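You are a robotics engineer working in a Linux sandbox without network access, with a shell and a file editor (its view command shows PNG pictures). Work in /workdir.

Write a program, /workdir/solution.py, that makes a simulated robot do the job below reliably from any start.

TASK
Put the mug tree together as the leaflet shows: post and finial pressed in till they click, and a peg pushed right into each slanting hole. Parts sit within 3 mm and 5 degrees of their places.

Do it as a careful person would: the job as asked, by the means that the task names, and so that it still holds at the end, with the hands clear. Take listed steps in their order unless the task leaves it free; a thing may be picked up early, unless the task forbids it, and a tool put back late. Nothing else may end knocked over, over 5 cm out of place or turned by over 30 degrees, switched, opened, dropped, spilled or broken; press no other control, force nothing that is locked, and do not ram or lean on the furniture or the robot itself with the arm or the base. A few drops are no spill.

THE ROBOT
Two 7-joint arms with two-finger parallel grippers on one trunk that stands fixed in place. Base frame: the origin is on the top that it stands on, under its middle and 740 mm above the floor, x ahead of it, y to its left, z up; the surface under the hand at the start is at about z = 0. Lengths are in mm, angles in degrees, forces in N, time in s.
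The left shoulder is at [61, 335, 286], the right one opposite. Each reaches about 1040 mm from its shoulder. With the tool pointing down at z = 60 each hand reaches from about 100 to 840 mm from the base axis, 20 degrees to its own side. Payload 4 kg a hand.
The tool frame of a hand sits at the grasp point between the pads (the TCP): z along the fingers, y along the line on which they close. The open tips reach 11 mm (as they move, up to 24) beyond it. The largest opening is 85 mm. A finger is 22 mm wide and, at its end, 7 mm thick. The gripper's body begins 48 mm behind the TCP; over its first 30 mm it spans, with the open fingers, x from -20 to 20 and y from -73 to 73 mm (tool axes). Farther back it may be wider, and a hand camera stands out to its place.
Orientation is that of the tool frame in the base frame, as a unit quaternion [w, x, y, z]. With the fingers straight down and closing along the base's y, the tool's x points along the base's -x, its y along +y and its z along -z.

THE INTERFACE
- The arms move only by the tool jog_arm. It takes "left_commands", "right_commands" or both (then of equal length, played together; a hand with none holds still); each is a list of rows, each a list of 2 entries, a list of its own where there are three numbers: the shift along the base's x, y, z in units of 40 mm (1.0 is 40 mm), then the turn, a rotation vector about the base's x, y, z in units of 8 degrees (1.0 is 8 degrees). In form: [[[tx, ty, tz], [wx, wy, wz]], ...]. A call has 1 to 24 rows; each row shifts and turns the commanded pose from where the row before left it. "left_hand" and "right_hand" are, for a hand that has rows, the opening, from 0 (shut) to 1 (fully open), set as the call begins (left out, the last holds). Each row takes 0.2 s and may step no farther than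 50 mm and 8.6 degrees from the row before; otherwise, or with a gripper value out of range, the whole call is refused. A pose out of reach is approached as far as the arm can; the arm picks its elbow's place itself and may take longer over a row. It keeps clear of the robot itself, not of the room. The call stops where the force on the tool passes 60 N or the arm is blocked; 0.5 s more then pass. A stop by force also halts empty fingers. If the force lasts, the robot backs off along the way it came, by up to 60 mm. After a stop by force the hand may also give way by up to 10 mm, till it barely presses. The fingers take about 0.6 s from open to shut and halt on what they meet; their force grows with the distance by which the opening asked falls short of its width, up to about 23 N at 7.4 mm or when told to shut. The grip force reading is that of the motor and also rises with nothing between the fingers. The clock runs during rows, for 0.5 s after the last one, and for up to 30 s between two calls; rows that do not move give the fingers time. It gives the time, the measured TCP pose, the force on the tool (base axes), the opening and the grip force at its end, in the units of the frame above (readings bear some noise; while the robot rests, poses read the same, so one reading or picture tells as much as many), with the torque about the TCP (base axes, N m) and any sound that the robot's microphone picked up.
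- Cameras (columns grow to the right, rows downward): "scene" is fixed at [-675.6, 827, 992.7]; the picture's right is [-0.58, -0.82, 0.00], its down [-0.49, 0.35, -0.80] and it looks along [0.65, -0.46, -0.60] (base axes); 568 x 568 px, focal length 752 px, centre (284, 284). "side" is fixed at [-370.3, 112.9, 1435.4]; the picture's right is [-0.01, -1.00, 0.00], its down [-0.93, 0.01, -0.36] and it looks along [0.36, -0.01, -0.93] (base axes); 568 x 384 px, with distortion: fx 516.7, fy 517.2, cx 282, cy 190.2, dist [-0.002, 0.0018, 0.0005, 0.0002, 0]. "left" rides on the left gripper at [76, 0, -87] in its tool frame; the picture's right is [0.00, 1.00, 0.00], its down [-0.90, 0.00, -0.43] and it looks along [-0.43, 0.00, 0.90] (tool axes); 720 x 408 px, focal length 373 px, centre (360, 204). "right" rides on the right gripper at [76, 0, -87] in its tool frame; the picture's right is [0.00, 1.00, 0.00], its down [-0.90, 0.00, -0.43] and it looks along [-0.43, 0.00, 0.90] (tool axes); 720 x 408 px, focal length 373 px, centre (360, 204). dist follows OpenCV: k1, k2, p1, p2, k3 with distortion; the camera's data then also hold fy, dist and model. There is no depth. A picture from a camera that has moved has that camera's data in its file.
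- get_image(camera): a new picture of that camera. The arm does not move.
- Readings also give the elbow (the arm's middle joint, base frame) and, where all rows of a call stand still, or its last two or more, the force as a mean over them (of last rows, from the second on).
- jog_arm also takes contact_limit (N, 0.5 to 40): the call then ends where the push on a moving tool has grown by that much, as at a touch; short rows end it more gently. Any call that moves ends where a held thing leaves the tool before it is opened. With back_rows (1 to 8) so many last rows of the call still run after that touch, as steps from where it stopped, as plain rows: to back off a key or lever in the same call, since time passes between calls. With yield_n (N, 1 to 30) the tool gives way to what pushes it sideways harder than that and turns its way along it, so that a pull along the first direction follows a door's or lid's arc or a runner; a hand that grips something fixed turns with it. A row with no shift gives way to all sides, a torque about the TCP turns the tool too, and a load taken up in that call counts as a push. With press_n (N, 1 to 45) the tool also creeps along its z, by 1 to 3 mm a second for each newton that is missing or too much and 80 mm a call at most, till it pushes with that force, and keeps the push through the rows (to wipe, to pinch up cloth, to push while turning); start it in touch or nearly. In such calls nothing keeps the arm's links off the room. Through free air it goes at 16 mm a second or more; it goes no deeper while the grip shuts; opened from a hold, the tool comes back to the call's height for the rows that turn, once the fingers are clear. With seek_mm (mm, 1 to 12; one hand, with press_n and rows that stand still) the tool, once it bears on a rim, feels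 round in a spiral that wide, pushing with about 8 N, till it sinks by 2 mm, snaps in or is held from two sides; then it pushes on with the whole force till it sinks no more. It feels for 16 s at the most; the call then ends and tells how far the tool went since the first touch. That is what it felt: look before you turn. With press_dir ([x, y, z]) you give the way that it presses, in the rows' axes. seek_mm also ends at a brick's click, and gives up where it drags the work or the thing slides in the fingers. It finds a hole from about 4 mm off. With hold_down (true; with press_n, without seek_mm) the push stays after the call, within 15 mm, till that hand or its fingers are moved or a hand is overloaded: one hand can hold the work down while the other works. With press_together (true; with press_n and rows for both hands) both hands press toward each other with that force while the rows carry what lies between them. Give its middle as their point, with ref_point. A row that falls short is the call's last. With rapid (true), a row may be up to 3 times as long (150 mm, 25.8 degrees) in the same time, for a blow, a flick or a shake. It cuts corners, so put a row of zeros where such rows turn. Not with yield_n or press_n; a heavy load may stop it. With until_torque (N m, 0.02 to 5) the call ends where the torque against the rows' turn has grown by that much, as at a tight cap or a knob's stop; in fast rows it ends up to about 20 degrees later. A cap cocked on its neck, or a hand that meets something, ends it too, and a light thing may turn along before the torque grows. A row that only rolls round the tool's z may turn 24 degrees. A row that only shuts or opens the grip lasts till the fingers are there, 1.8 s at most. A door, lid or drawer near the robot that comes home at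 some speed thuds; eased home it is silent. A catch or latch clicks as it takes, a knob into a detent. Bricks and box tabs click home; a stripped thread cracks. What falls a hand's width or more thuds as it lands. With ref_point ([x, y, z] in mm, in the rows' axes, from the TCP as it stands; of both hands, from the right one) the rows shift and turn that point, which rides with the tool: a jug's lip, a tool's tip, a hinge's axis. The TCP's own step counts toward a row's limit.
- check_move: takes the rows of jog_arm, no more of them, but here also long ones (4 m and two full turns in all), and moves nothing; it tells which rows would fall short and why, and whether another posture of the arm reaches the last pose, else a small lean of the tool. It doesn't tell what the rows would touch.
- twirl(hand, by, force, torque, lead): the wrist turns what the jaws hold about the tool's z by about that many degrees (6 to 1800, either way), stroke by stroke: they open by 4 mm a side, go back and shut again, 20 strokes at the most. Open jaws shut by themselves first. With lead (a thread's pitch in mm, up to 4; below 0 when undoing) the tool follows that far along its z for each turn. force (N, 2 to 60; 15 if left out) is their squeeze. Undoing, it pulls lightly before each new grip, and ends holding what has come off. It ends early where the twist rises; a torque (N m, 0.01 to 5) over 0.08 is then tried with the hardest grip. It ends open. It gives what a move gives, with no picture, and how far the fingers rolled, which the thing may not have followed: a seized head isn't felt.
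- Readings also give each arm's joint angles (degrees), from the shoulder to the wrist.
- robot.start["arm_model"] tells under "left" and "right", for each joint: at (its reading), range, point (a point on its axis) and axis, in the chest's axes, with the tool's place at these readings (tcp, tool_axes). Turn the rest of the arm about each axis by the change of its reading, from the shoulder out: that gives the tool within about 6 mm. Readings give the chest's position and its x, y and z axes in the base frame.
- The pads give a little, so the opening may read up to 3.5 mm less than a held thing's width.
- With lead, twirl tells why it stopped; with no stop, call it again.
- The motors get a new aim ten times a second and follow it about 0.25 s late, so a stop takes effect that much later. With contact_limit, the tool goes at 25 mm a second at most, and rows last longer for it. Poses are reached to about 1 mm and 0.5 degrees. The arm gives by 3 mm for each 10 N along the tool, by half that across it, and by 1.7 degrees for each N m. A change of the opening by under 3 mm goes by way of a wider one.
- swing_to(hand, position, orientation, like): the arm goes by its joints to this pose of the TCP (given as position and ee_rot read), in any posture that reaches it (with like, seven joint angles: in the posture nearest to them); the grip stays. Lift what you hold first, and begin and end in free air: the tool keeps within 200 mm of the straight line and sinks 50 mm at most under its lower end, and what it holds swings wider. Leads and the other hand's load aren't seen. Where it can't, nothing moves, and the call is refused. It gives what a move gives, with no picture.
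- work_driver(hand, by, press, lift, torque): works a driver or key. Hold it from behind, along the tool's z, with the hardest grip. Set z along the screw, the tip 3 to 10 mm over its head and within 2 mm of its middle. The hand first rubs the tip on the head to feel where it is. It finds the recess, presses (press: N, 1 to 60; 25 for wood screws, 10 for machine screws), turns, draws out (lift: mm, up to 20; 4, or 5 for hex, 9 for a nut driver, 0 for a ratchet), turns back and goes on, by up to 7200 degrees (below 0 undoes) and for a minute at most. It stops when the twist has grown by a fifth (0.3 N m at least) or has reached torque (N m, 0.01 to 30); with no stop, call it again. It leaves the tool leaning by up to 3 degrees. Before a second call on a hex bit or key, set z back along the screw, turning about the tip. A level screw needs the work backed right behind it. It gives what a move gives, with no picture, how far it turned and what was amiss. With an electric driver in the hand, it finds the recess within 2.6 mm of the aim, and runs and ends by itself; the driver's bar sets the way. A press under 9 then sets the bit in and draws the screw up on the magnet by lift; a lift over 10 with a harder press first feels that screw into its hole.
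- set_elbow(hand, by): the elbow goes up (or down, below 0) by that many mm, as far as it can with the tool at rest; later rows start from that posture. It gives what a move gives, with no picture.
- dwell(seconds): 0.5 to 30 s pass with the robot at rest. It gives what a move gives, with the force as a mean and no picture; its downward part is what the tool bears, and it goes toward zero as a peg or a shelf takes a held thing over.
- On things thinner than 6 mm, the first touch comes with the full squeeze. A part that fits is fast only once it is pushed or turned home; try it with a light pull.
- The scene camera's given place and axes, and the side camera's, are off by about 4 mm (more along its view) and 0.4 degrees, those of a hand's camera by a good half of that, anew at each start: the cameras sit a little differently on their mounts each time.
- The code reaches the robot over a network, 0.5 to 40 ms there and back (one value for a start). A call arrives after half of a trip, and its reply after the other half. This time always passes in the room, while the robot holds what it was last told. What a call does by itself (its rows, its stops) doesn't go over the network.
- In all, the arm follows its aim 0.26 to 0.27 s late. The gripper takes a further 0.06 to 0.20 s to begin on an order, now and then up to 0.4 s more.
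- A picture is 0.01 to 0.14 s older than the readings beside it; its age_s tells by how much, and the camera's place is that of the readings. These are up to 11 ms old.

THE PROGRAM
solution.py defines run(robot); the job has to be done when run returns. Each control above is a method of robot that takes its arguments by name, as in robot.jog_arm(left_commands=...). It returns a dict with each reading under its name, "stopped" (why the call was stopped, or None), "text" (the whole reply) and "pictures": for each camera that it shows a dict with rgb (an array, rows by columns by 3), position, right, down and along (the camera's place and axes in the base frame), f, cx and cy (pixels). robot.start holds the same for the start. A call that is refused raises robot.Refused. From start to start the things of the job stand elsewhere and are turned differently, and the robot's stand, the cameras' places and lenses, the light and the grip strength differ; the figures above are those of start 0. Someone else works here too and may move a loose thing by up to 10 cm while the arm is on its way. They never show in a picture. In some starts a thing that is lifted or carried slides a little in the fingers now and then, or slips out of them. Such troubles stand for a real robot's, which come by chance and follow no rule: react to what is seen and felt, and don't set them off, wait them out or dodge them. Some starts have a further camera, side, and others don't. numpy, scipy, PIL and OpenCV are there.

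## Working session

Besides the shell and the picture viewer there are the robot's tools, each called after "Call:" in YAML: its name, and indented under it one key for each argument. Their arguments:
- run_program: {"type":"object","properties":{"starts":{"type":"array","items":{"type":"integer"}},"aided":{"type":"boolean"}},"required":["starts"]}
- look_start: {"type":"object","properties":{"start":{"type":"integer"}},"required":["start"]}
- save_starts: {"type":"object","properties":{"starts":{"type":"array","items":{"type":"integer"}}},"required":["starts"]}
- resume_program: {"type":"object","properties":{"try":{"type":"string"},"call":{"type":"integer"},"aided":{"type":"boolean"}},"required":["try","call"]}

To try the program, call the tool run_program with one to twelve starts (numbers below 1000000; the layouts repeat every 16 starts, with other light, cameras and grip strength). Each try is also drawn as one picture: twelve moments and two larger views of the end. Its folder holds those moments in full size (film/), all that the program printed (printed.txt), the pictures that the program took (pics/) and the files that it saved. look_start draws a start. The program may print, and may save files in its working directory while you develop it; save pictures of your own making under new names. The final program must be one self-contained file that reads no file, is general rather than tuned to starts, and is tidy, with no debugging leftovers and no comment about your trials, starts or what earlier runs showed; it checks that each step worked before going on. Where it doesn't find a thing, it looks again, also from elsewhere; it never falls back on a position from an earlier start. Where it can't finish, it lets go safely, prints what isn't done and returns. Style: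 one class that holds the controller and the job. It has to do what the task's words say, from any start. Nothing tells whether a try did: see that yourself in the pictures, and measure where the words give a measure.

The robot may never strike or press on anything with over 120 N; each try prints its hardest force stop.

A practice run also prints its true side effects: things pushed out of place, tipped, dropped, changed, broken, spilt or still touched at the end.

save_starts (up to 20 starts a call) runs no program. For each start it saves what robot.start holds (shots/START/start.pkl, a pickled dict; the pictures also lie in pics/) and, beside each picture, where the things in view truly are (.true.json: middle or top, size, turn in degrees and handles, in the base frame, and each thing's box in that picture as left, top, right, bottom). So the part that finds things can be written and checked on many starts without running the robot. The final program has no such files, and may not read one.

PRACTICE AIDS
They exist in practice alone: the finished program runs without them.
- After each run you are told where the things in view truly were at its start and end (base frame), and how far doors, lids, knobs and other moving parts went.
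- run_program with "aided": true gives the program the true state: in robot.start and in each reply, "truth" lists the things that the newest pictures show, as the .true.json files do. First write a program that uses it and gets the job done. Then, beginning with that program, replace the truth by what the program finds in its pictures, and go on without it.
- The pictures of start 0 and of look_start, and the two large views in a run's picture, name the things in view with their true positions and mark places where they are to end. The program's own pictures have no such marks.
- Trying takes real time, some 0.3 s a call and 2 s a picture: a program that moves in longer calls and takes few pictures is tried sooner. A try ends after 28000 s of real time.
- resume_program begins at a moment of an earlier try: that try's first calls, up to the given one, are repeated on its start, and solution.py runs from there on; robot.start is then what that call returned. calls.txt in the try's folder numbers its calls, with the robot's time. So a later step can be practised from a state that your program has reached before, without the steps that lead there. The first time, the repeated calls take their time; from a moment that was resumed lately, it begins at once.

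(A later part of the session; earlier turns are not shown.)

Call:
run_program:
  starts: [40008,40009,40010,40011,512336,77713,230418,901219,650005,333335,128461,845566]

```text
start 40008: the program ran to its end; ended at 648 s after 432 calls; force stops 0; side effects: none; picture: runs/057_start40008/film.png
truly, at the start (base frame, mm): mug tree foot middle [161.0, 31.0, 11.0], turned 0.0 degrees; maple peg middle [86.0, 206.0, 45.0], turned -79.0 degrees; maple peg middle [96.0, 153.0, 45.0], turned -79.0 degrees; maple peg middle [140.0, 216.0, 45.0], turned -79.0 degrees; maple peg middle [150.0, 163.0, 45.0], turned -79.0 degrees; maple peg middle [194.0, 226.0, 45.0], turned -79.0 degrees; maple peg middle [204.0, 173.0, 45.0], turned -79.0 degrees; mug tree post middle [151.0, -205.0, 120.0], turned -62.0 degrees; maple finial middle [82.0, -226.0, 24.0], turned -148.0 degrees; leaflet middle [438.0, 23.0, 133.0], turned -91.0 degrees; leaflet middle [447.0, 570.0, 133.0], turned -90.0 degrees; yellow pen blank middle [255.0, 420.0, 40.0], turned -90.0 degrees; end bushing middle [207.0, 420.0, 27.0], turned -90.0 degrees; right peg board middle [183.0, 420.0, 20.0], turned -90.0 degrees; knurled mandrel nut middle [198.0, 345.0, 8.0], turned -90.0 degrees; black spacer middle [159.0, 420.0, 25.0], turned -90.0 degrees
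truly, at the end (base frame, mm): mug tree foot middle [162.0, 32.0, 11.0], turned 10.0 degrees; maple peg middle [196.0, 6.0, 165.0], turned 53.0 degrees; maple peg middle [128.0, 58.0, 165.0], turned -127.0 degrees; maple peg middle [123.0, 15.0, 219.0], turned -84.0 degrees; maple peg middle [201.0, 50.0, 219.0], turned 115.0 degrees; maple peg middle [157.0, -10.0, 111.0], turned -6.0 degrees; maple peg middle [168.0, 74.0, 111.0], turned -49.0 degrees; mug tree post middle [162.0, 32.0, 126.0], turned -97.0 degrees; maple finial middle [162.0, 32.0, 260.0], turned -139.0 degrees; leaflet middle [447.0, 570.0, 133.0], turned -90.0 degrees; yellow pen blank middle [255.0, 420.0, 40.0], turned -90.0 degrees; end bushing middle [207.0, 420.0, 27.0], turned -90.0 degrees; purple pen blank middle [255.0, 720.0, 44.0], turned -90.0 degrees; black spacer middle [159.0, 420.0, 25.0], turned -90.0 degrees
The mug tree is put together.

start 40009: the program ran to its end; ended at 923 s after 548 calls; force stops 0; side effects: none; picture: runs/057_start40009/film.png
truly, at the start (base frame, mm): mug tree foot middle [128.0, 35.0, 11.0], turned -91.0 degrees; maple peg middle [12.0, 218.0, 45.0], turned -86.0 degrees; maple peg middle [14.0, 164.0, 45.0], turned -92.0 degrees; maple peg middle [67.0, 220.0, 45.0], turned -83.0 degrees; maple peg middle [69.0, 166.0, 45.0], turned -94.0 degrees; maple peg middle [122.0, 222.0, 45.0], turned -102.0 degrees; maple peg middle [124.0, 168.0, 45.0], turned -89.0 degrees; mug tree post middle [274.0, 66.0, 21.0], turned 2.0 degrees; maple finial middle [-1.0, -151.0, 24.0], turned 111.0 degrees; leaflet middle [391.0, 107.0, 133.0], turned -90.0 degrees; leaflet middle [447.0, 570.0, 133.0], turned -90.0 degrees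; yellow pen blank middle [255.0, 420.0, 40.0], turned -90.0 degrees; purple pen blank middle [255.0, 720.0, 44.0], turned -90.0 degrees; end bushing middle [207.0, 420.0, 27.0], turned -90.0 degrees; post board middle [151.0, -132.0, 9.0], turned -82.0 degrees; black spacer middle [159.0, 420.0, 25.0], turned -90.0 degrees
truly, at the end (base frame, mm): mug tree foot middle [172.0, 32.0, 11.0], turned -121.0 degrees; maple peg middle [135.0, 54.0, 219.0], turned -77.0 degrees; maple peg middle [209.0, 11.0, 219.0], turned 43.0 degrees; maple peg middle [171.0, -11.0, 165.0], turned 21.0 degrees; maple peg middle [173.0, 75.0, 165.0], turned -131.0 degrees; maple peg middle [135.0, 11.0, 111.0], turned -43.0 degrees; maple peg middle [209.0, 54.0, 111.0], turned 136.0 degrees; mug tree post middle [172.0, 32.0, 126.0], turned 30.0 degrees; maple finial middle [172.0, 32.0, 260.0], turned 156.0 degrees; leaflet middle [447.0, 570.0, 133.0], turned -90.0 degrees; yellow pen blank middle [255.0, 420.0, 40.0], turned -90.0 degrees; end bushing middle [207.0, 420.0, 27.0], turned -90.0 degrees; purple pen blank middle [255.0, 720.0, 44.0], turned -90.0 degrees; black spacer middle [159.0, 420.0, 25.0], turned -90.0 degrees
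Looking again, since the peg has slipped out of the fingers.
The mug tree is put together.

start 40010: the program ran to its end; ended at 666 s after 417 calls; force stops 0; side effects: none; picture: runs/057_start40010/film.png
truly, at the start (base frame, mm): mug tree foot middle [254.0, 19.0, 11.0], turned -17.0 degrees; maple peg middle [99.0, 217.0, 45.0], turned -88.0 degrees; maple peg middle [100.0, 163.0, 45.0], turned -88.0 degrees; maple peg middle [154.0, 218.0, 45.0], turned -88.0 degrees; maple peg middle [155.0, 164.0, 45.0], turned -88.0 degrees; maple peg middle [209.0, 220.0, 45.0], turned -88.0 degrees; maple peg middle [210.0, 166.0, 45.0], turned -88.0 degrees; mug tree post middle [303.0, -148.0, 120.0], turned -96.0 degrees; maple finial middle [134.0, -267.0, 24.0], turned -9.0 degrees; leaflet middle [489.0, 68.0, 133.0], turned -101.0 degrees; leaflet middle [447.0, 570.0, 133.0], turned -90.0 degrees; yellow pen blank middle [255.0, 420.0, 40.0], turned -90.0 degrees; end bushing middle [207.0, 420.0, 27.0], turned -90.0 degrees; knurled mandrel nut middle [198.0, 345.0, 8.0], turned -90.0 degrees; post board middle [128.0, -130.0, 9.0], turned -90.0 degrees; right peg board middle [183.0, 420.0, 20.0], turned -90.0 degrees
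truly, at the end (base frame, mm): mug tree foot middle [256.0, 21.0, 11.0], turned 2.0 degrees; maple peg middle [292.0, -2.0, 165.0], turned 58.0 degrees; maple peg middle [255.0, -22.0, 111.0], turned -18.0 degrees; maple peg middle [217.0, 2.0, 219.0], turned 73.0 degrees; maple peg middle [293.0, 41.0, 219.0], turned 74.0 degrees; maple peg middle [220.0, 44.0, 165.0], turned -123.0 degrees; maple peg middle [257.0, 63.0, 111.0], turned -140.0 degrees; mug tree post middle [256.0, 21.0, 126.0], turned -92.0 degrees; maple finial middle [256.0, 21.0, 260.0], turned -86.0 degrees; leaflet middle [447.0, 570.0, 133.0], turned -90.0 degrees; yellow pen blank middle [255.0, 420.0, 40.0], turned -90.0 degrees; end bushing middle [207.0, 420.0, 27.0], turned -90.0 degrees; black spacer middle [159.0, 420.0, 25.0], turned -90.0 degrees; purple pen blank middle [255.0, 720.0, 44.0], turned -90.0 degrees; right peg board middle [183.0, 420.0, 20.0], turned -90.0 degrees
The mug tree is put together.

start 40011: the program ran to its end; ended at 930 s after 546 calls; force stops 0; side effects: none; picture: runs/057_start40011/film.png
truly, at the start (base frame, mm): mug tree foot middle [144.0, 45.0, 11.0], turned 95.0 degrees; maple peg middle [42.0, 227.0, 45.0], turned -83.0 degrees; maple peg middle [48.0, 174.0, 45.0], turned -83.0 degrees; maple peg middle [96.0, 234.0, 45.0], turned -83.0 degrees; maple peg middle [103.0, 180.0, 45.0], turned -83.0 degrees; maple peg middle [151.0, 240.0, 45.0], turned -83.0 degrees; maple peg middle [157.0, 186.0, 45.0], turned -83.0 degrees; mug tree post middle [278.0, -48.0, 120.0], turned 140.0 degrees; maple finial middle [59.0, -107.0, 32.0], turned -87.0 degrees; leaflet middle [447.0, 570.0, 133.0], turned -90.0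 degrees; leaflet middle [472.0, 75.0, 133.0], turned -84.0 degrees; purple pen blank middle [255.0, 720.0, 44.0], turned -90.0 degrees; yellow pen blank middle [255.0, 420.0, 40.0], turned -90.0 degrees; end bushing middle [207.0, 420.0, 27.0], turned -90.0 degrees; post board middle [104.0, -104.0, 9.0], turned -87.0 degrees; dowel board middle [99.0, 207.0, 9.0], turned -83.0 degrees
truly, at the end (base frame, mm): mug tree foot middle [144.0, 40.0, 11.0], turned 97.0 degrees; maple peg middle [140.0, 83.0, 219.0], turned -11.0 degrees; maple peg middle [104.0, 57.0, 111.0], turned -96.0 degrees; maple peg middle [110.0, 14.0, 165.0], turned -37.0 degrees; maple peg middle [148.0, -2.0, 219.0], turned 48.0 degrees; maple peg middle [178.0, 65.0, 165.0], turned 143.0 degrees; maple peg middle [183.0, 23.0, 111.0], turned 66.0 degrees; mug tree post middle [144.0, 40.0, 126.0], turned 157.0 degrees; maple finial middle [144.0, 40.0, 260.0], turned -36.0 degrees; yellow pen blank middle [255.0, 420.0, 40.0], turned -90.0 degrees; leaflet middle [447.0, 570.0, 133.0], turned -90.0 degrees; end bushing middle [207.0, 420.0, 27.0], turned -90.0 degrees; black spacer middle [159.0, 420.0, 25.0], turned -90.0 degrees; nylon washer middle [111.0, 420.0, 29.0], turned -90.0 degrees; purple pen blank middle [255.0, 720.0, 44.0], turned -90.0 degrees; right peg board middle [183.0, 420.0, 20.0], turned -90.0 degrees
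Looking again, since the peg has slipped out of the fingers.
The mug tree is put together.

start 512336: the program ran to its end; ended at 1308 s after 716 calls; force stops 0; side effects: none; picture: runs/057_start512336/film.png
truly, at the start (base frame, mm): mug tree foot middle [175.0, 17.0, 11.0], turned 95.0 degrees; maple peg middle [3.0, 221.0, 45.0], turned -81.0 degrees; maple peg middle [11.0, 167.0, 45.0], turned -81.0 degrees; maple peg middle [57.0, 229.0, 45.0], turned -81.0 degrees; maple peg middle [65.0, 176.0, 45.0], turned -81.0 degrees; maple peg middle [111.0, 238.0, 45.0], turned -81.0 degrees; maple peg middle [120.0, 184.0, 45.0], turned -81.0 degrees; mug tree post middle [232.0, -262.0, 120.0], turned 161.0 degrees; maple finial middle [0.0, -144.0, 24.0], turned -46.0 degrees; leaflet middle [427.0, -17.0, 133.0], turned -83.0 degrees; leaflet middle [447.0, 570.0, 133.0], turned -90.0 degrees; purple pen blank middle [255.0, 720.0, 44.0], turned -90.0 degrees; yellow pen blank middle [255.0, 420.0, 40.0], turned -90.0 degrees; post board middle [128.0, -130.0, 9.0], turned -90.0 degrees; end bushing middle [207.0, 420.0, 27.0], turned -90.0 degrees; left peg board middle [183.0, 720.0, 20.0], turned -90.0 degrees
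truly, at the end (base frame, mm): mug tree foot middle [178.0, 19.0, 11.0], turned 95.0 degrees; maple peg middle [214.0, -6.0, 220.0], turned 72.0 degrees; maple peg middle [175.0, -24.0, 165.0], turned -22.0 degrees; maple peg middle [144.0, 43.0, 219.0], turned -84.0 degrees; maple peg middle [182.0, 61.0, 165.0], turned -168.0 degrees; maple peg middle [140.0, 0.0, 111.0], turned -47.0 degrees; maple peg middle [217.0, 38.0, 111.0], turned -156.0 degrees; mug tree post middle [178.0, 19.0, 126.0], turned -154.0 degrees; maple finial middle [178.0, 19.0, 260.0], turned -77.0 degrees; leaflet middle [447.0, 570.0, 133.0], turned -90.0 degrees; yellow pen blank middle [255.0, 420.0, 40.0], turned -90.0 degrees; end bushing middle [207.0, 420.0, 27.0], turned -90.0 degrees; black spacer middle [159.0, 420.0, 25.0], turned -90.0 degrees; purple pen blank middle [255.0, 720.0, 44.0], turned -90.0 degrees; right peg board middle [183.0, 420.0, 20.0], turned -90.0 degrees
Looking again, since the finial is not where it was.
Looking again, since the finial is not where it was.
Looking again, since no part for the finial was within sight and reach.
Looking again, since the finial is not to be seen in the hand.
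Looking again, since the finial has slipped out of the fingers.
The mug tree is put together.

start 77713: the program ran to its end; ended at 658 s after 406 calls; force stops 0; side effects: none; picture: runs/057_start77713/film.png
truly, at the start (base frame, mm): mug tree foot middle [238.0, 18.0, 11.0], turned 88.0 degrees; maple peg middle [-2.0, 160.0, 45.0], turned -80.0 degrees; maple peg middle [7.0, 107.0, 45.0], turned -80.0 degrees; maple peg middle [52.0, 170.0, 45.0], turned -80.0 degrees; maple peg middle [61.0, 117.0, 45.0], turned -80.0 degrees; maple peg middle [106.0, 179.0, 45.0], turned -80.0 degrees; maple peg middle [115.0, 126.0, 45.0], turned -80.0 degrees; mug tree post middle [249.0, -107.0, 120.0], turned 127.0 degrees; maple finial middle [17.0, -127.0, 32.0], turned -86.0 degrees; leaflet middle [446.0, -40.0, 133.0], turned -84.0 degrees; leaflet middle [447.0, 570.0, 133.0], turned -90.0 degrees; yellow pen blank middle [255.0, 420.0, 40.0], turned -90.0 degrees; end bushing middle [207.0, 420.0, 27.0], turned -90.0 degrees; knurled mandrel nut middle [198.0, 345.0, 8.0], turned -90.0 degrees; right peg board middle [183.0, 420.0, 20.0], turned -90.0 degrees; black spacer middle [159.0, 420.0, 25.0], turned -90.0 degrees
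truly, at the end (base frame, mm): mug tree foot middle [238.0, 17.0, 11.0], turned 68.0 degrees; maple peg middle [202.0, -7.0, 219.0], turned -40.0 degrees; maple peg middle [274.0, 40.0, 219.0], turned 79.0 degrees; maple peg middle [200.0, 37.0, 165.0], turned -76.0 degrees; maple peg middle [275.0, -4.0, 165.0], turned 79.0 degrees; maple peg middle [236.0, 59.0, 111.0], turned -136.0 degrees; maple peg middle [240.0, -26.0, 111.0], turned -14.0 degrees; mug tree post middle [238.0, 17.0, 126.0], turned 92.0 degrees; maple finial middle [238.0, 17.0, 260.0], turned -38.0 degrees; leaflet middle [447.0, 570.0, 133.0], turned -90.0 degrees; yellow pen blank middle [255.0, 420.0, 40.0], turned -90.0 degrees; end bushing middle [207.0, 420.0, 27.0], turned -90.0 degrees; black spacer middle [159.0, 420.0, 25.0], turned -90.0 degrees; right peg board middle [183.0, 420.0, 20.0], turned -90.0 degrees
The mug tree is put together.

start 230418: the program ran to its end; ended at 658 s after 403 calls; force stops 0; side effects: none; picture: runs/057_start230418/film.png
truly, at the start (base frame, mm): mug tree foot middle [172.0, 40.0, 11.0], turned -71.0 degrees; maple peg middle [158.0, 284.0, 45.0], turned -98.0 degrees; maple peg middle [150.0, 230.0, 45.0], turned -98.0 degrees; maple peg middle [212.0, 276.0, 45.0], turned -98.0 degrees; maple peg middle [205.0, 223.0, 45.0], turned -98.0 degrees; maple peg middle [267.0, 268.0, 45.0], turned -98.0 degrees; maple peg middle [259.0, 215.0, 45.0], turned -98.0 degrees; mug tree post middle [269.0, -228.0, 120.0], turned -71.0 degrees; maple finial middle [33.0, -187.0, 32.0], turned -64.0 degrees; leaflet middle [491.0, 38.0, 133.0], turned -79.0 degrees; leaflet middle [447.0, 570.0, 133.0], turned -90.0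 degrees; yellow pen blank middle [255.0, 420.0, 40.0], turned -90.0 degrees; end bushing middle [207.0, 420.0, 27.0], turned -90.0 degrees; right peg board middle [183.0, 420.0, 20.0], turned -90.0 degrees; black spacer middle [159.0, 420.0, 25.0], turned -90.0 degrees; knurled mandrel nut middle [198.0, 345.0, 8.0], turned -90.0 degrees
truly, at the end (base frame, mm): mug tree foot middle [174.0, 40.0, 11.0], turned -71.0 degrees; maple peg middle [177.0, -3.0, 219.0], turned 4.0 degrees; maple peg middle [171.0, 83.0, 219.0], turned -132.0 degrees; maple peg middle [138.0, 16.0, 165.0], turned -39.0 degrees; maple peg middle [136.0, 59.0, 111.0], turned -74.0 degrees; maple peg middle [210.0, 64.0, 165.0], turned 166.0 degrees; maple peg middle [213.0, 21.0, 111.0], turned 64.0 degrees; mug tree post middle [174.0, 40.0, 126.0], turned -26.0 degrees; maple finial middle [174.0, 40.0, 260.0], turned -46.0 degrees; yellow pen blank middle [255.0, 420.0, 40.0], turned -90.0 degrees; leaflet middle [447.0, 570.0, 133.0], turned -90.0 degrees; end bushing middle [207.0, 420.0, 27.0], turned -90.0 degrees; black spacer middle [159.0, 420.0, 25.0], turned -90.0 degrees; nylon washer middle [111.0, 420.0, 29.0], turned -90.0 degrees; right peg board middle [183.0, 420.0, 20.0], turned -90.0 degrees
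The mug tree is put together.

start 901219: the program ran to its end; ended at 720 s after 401 calls; force stops 0; side effects: none; picture: runs/057_start901219/film.png
truly, at the start (base frame, mm): mug tree foot middle [202.0, 56.0, 11.0], turned 14.0 degrees; maple peg middle [179.0, 243.0, 45.0], turned -84.0 degrees; maple peg middle [184.0, 189.0, 45.0], turned -84.0 degrees; maple peg middle [234.0, 249.0, 45.0], turned -84.0 degrees; maple peg middle [239.0, 195.0, 45.0], turned -84.0 degrees; maple peg middle [288.0, 254.0, 45.0], turned -84.0 degrees; maple peg middle [294.0, 201.0, 45.0], turned -84.0 degrees; mug tree post middle [350.0, 47.0, 20.0], turned 175.0 degrees; maple finial middle [123.0, -179.0, 32.0], turned -68.0 degrees; leaflet middle [471.0, 118.0, 133.0], turned -96.0 degrees; leaflet middle [447.0, 570.0, 133.0], turned -90.0 degrees; dowel board middle [236.0, 222.0, 9.0], turned -84.0 degrees; knurled mandrel nut middle [198.0, 345.0, 8.0], turned -90.0 degrees; right peg board middle [183.0, 420.0, 20.0], turned -90.0 degrees; post board middle [165.0, -163.0, 9.0], turned -68.0 degrees; purple pen blank middle [255.0, 720.0, 44.0], turned -90.0 degrees
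truly, at the end (base frame, mm): mug tree foot middle [205.0, 56.0, 11.0], turned 14.0 degrees; maple peg middle [166.0, 40.0, 219.0], turned -84.0 degrees; maple peg middle [244.0, 74.0, 219.0], turned 114.0 degrees; maple peg middle [239.0, 31.0, 165.0], turned 70.0 degrees; maple peg middle [211.0, 99.0, 111.0], turned -96.0 degrees; maple peg middle [171.0, 82.0, 165.0], turned -85.0 degrees; maple peg middle [200.0, 14.0, 111.0], turned 35.0 degrees; mug tree post middle [205.0, 56.0, 126.0], turned -97.0 degrees; maple finial middle [205.0, 56.0, 260.0], turned -61.0 degrees; leaflet middle [447.0, 570.0, 133.0], turned -90.0 degrees; purple pen blank middle [255.0, 720.0, 44.0], turned -90.0 degrees
The mug tree is put together.

start 650005: the program ran to its end; ended at 746 s after 466 calls; force stops 0; side effects: none; picture: runs/057_start650005/film.png
truly, at the start (base frame, mm): mug tree foot middle [245.0, 37.0, 11.0], turned 96.0 degrees; maple peg middle [-3.0, 163.0, 45.0], turned -81.0 degrees; maple peg middle [5.0, 109.0, 45.0], turned -81.0 degrees; maple peg middle [51.0, 171.0, 45.0], turned -81.0 degrees; maple peg middle [59.0, 118.0, 45.0], turned -81.0 degrees; maple peg middle [106.0, 179.0, 45.0], turned -81.0 degrees; maple peg middle [114.0, 126.0, 45.0], turned -81.0 degrees; mug tree post middle [159.0, 18.0, 20.0], turned 0.0 degrees; maple finial middle [194.0, -157.0, 32.0], turned -80.0 degrees; leaflet middle [457.0, 58.0, 133.0], turned -93.0 degrees; leaflet middle [447.0, 570.0, 133.0], turned -90.0 degrees; yellow pen blank middle [255.0, 420.0, 40.0], turned -90.0 degrees; post board middle [238.0, -149.0, 9.0], turned -80.0 degrees; end bushing middle [207.0, 420.0, 27.0], turned -90.0 degrees; knurled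 mandrel nut middle [198.0, 345.0, 8.0], turned -90.0 degrees; right peg board middle [183.0, 420.0, 20.0], turned -90.0 degrees
truly, at the end (base frame, mm): mug tree foot middle [244.0, 35.0, 11.0], turned 166.0 degrees; maple peg middle [281.0, 15.0, 219.0], turned 79.0 degrees; maple peg middle [206.0, 56.0, 219.0], turned -120.0 degrees; maple peg middle [244.0, 78.0, 165.0], turned -44.0 degrees; maple peg middle [244.0, -8.0, 165.0], turned -38.0 degrees; maple peg middle [207.0, 13.0, 111.0], turned -41.0 degrees; maple peg middle [281.0, 57.0, 111.0], turned -152.0 degrees; mug tree post middle [244.0, 35.0, 126.0], turned 30.0 degrees; maple finial middle [244.0, 35.0, 260.0], turned 176.0 degrees; leaflet middle [447.0, 570.0, 133.0], turned -90.0 degrees; yellow pen blank middle [255.0, 420.0, 40.0], turned -90.0 degrees; end bushing middle [207.0, 420.0, 27.0], turned -90.0 degrees
The mug tree is put together.

start 333335: the program ran to its end; ended at 741 s after 462 calls; force stops 0; side effects: none; picture: runs/057_start333335/film.png
truly, at the start (base frame, mm): mug tree foot middle [223.0, 22.0, 11.0], turned 92.0 degrees; maple peg middle [143.0, 245.0, 45.0], turned -107.0 degrees; maple peg middle [127.0, 193.0, 45.0], turned -107.0 degrees; maple peg middle [195.0, 230.0, 45.0], turned -107.0 degrees; maple peg middle [180.0, 178.0, 45.0], turned -107.0 degrees; maple peg middle [248.0, 214.0, 45.0], turned -107.0 degrees; maple peg middle [233.0, 162.0, 45.0], turned -107.0 degrees; mug tree post middle [239.0, -106.0, 120.0], turned -92.0 degrees; maple finial middle [181.0, -219.0, 24.0], turned 99.0 degrees; leaflet middle [472.0, -40.0, 133.0], turned -81.0 degrees; leaflet middle [447.0, 570.0, 133.0], turned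 -90.0 degrees; yellow pen blank middle [255.0, 420.0, 40.0], turned -90.0 degrees; end bushing middle [207.0, 420.0, 27.0], turned -90.0 degrees; knurled mandrel nut middle [198.0, 345.0, 8.0], turned -90.0 degrees; right peg board middle [183.0, 420.0, 20.0], turned -90.0 degrees; black spacer middle [159.0, 420.0, 25.0], turned -90.0 degrees
truly, at the end (base frame, mm): mug tree foot middle [224.0, 19.0, 11.0], turned 90.0 degrees; maple peg middle [266.0, 27.0, 219.0], turned 118.0 degrees; maple peg middle [182.0, 11.0, 219.0], turned -79.0 degrees; maple peg middle [195.0, 51.0, 165.0], turned -156.0 degrees; maple peg middle [252.0, -13.0, 165.0], turned -123.0 degrees; maple peg middle [210.0, -21.0, 111.0], turned -36.0 degrees; maple peg middle [237.0, 60.0, 111.0], turned -120.0 degrees; mug tree post middle [224.0, 19.0, 126.0], turned -108.0 degrees; maple finial middle [224.0, 19.0, 260.0], turned 125.0 degrees; leaflet middle [447.0, 570.0, 133.0], turned -90.0 degrees; yellow pen blank middle [255.0, 420.0, 40.0], turned -90.0 degrees; end bushing middle [207.0, 420.0, 27.0], turned -90.0 degrees; black spacer middle [159.0, 420.0, 25.0], turned -90.0 degrees; purple pen blank middle [255.0, 720.0, 44.0], turned -90.0 degrees; right peg board middle [183.0, 420.0, 20.0], turned -90.0 degrees
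The mug tree is put together.

start 128461: the program ran to its end; ended at 628 s after 400 calls; force stops 0; side effects: none; picture: runs/057_start128461/film.png
truly, at the start (base frame, mm): mug tree foot middle [171.0, 25.0, 11.0], turned 51.0 degrees; maple peg middle [183.0, 283.0, 45.0], turned -111.0 degrees; maple peg middle [164.0, 233.0, 45.0], turned -111.0 degrees; maple peg middle [234.0, 264.0, 45.0], turned -111.0 degrees; maple peg middle [215.0, 213.0, 45.0], turned -111.0 degrees; maple peg middle [286.0, 244.0, 45.0], turned -111.0 degrees; maple peg middle [266.0, 194.0, 45.0], turned -111.0 degrees; mug tree post middle [278.0, -158.0, 120.0], turned -16.0 degrees; maple finial middle [54.0, -138.0, 32.0], turned -97.0 degrees; leaflet middle [473.0, 60.0, 133.0], turned -100.0 degrees; leaflet middle [447.0, 570.0, 133.0], turned -90.0 degrees; yellow pen blank middle [255.0, 420.0, 40.0], turned -90.0 degrees; end bushing middle [207.0, 420.0, 27.0], turned -90.0 degrees; dowel board middle [225.0, 238.0, 9.0], turned -111.0 degrees; right peg board middle [183.0, 420.0, 20.0], turned -90.0 degrees; black spacer middle [159.0, 420.0, 25.0], turned -90.0 degrees
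truly, at the end (base frame, mm): mug tree foot middle [170.0, 25.0, 11.0], turned 90.0 degrees; maple peg middle [176.0, -17.0, 219.0], turned 8.0 degrees; maple peg middle [131.0, 41.0, 111.0], turned 26.0 degrees; maple peg middle [164.0, 68.0, 219.0], turned -129.0 degrees; maple peg middle [136.0, 0.0, 165.0], turned -38.0 degrees; maple peg middle [204.0, 52.0, 165.0], turned 145.0 degrees; maple peg middle [210.0, 9.0, 111.0], turned 51.0 degrees; mug tree post middle [170.0, 25.0, 126.0], turned -22.0 degrees; maple finial middle [170.0, 25.0, 260.0], turned -75.0 degrees; leaflet middle [447.0, 570.0, 133.0], turned -90.0 degrees; yellow pen blank middle [255.0, 420.0, 40.0], turned -90.0 degrees; end bushing middle [207.0, 420.0, 27.0], turned -90.0 degrees; black spacer middle [159.0, 420.0, 25.0], turned -90.0 degrees
The mug tree is put together.

start 845566: the program ran to its end; ended at 681 s after 413 calls; force stops 0; side effects: none; picture: runs/057_start845566/film.png
truly, at the start (base frame, mm): mug tree foot middle [158.0, 12.0, 11.0], turned 73.0 degrees; maple peg middle [136.0, 263.0, 45.0], turned -94.0 degrees; maple peg middle [132.0, 209.0, 45.0], turned -94.0 degrees; maple peg middle [191.0, 259.0, 45.0], turned -94.0 degrees; maple peg middle [187.0, 205.0, 45.0], turned -94.0 degrees; maple peg middle [245.0, 255.0, 45.0], turned -94.0 degrees; maple peg middle [241.0, 201.0, 45.0], turned -94.0 degrees; mug tree post middle [183.0, -170.0, 122.0], turned -93.0 degrees; maple finial middle [103.0, -166.0, 32.0], turned -93.0 degrees; leaflet middle [442.0, 64.0, 133.0], turned -94.0 degrees; leaflet middle [397.0, 570.0, 133.0], turned -90.0 degrees; yellow pen blank middle [205.0, 420.0, 40.0], turned -90.0 degrees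; end bushing middle [157.0, 420.0, 27.0], turned -90.0 degrees; dowel board middle [189.0, 232.0, 9.0], turned -94.0 degrees; right peg board middle [133.0, 420.0, 20.0], turned -90.0 degrees; knurled mandrel nut middle [148.0, 345.0, 8.0], turned -90.0 degrees
truly, at the end (base frame, mm): mug tree foot middle [156.0, 10.0, 11.0], turned 4.0 degrees; maple peg middle [158.0, -33.0, 219.0], turned 2.0 degrees; maple peg middle [154.0, 52.0, 219.0], turned -134.0 degrees; maple peg middle [120.0, -13.0, 165.0], turned -41.0 degrees; maple peg middle [118.0, 29.0, 111.0], turned 62.0 degrees; maple peg middle [192.0, 32.0, 165.0], turned 139.0 degrees; maple peg middle [194.0, -10.0, 111.0], turned 63.0 degrees; mug tree post middle [156.0, 10.0, 126.0], turned 152.0 degrees; maple finial middle [156.0, 10.0, 260.0], turned -79.0 degrees; leaflet middle [397.0, 570.0, 133.0], turned -90.0 degrees; yellow pen blank middle [205.0, 420.0, 40.0], turned -90.0 degrees; end bushing middle [157.0, 420.0, 27.0], turned -90.0 degrees; black spacer middle [109.0, 420.0, 25.0], turned -90.0 degrees; right peg board middle [133.0, 420.0, 20.0], turned -90.0 degrees
The mug tree is put together.
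```

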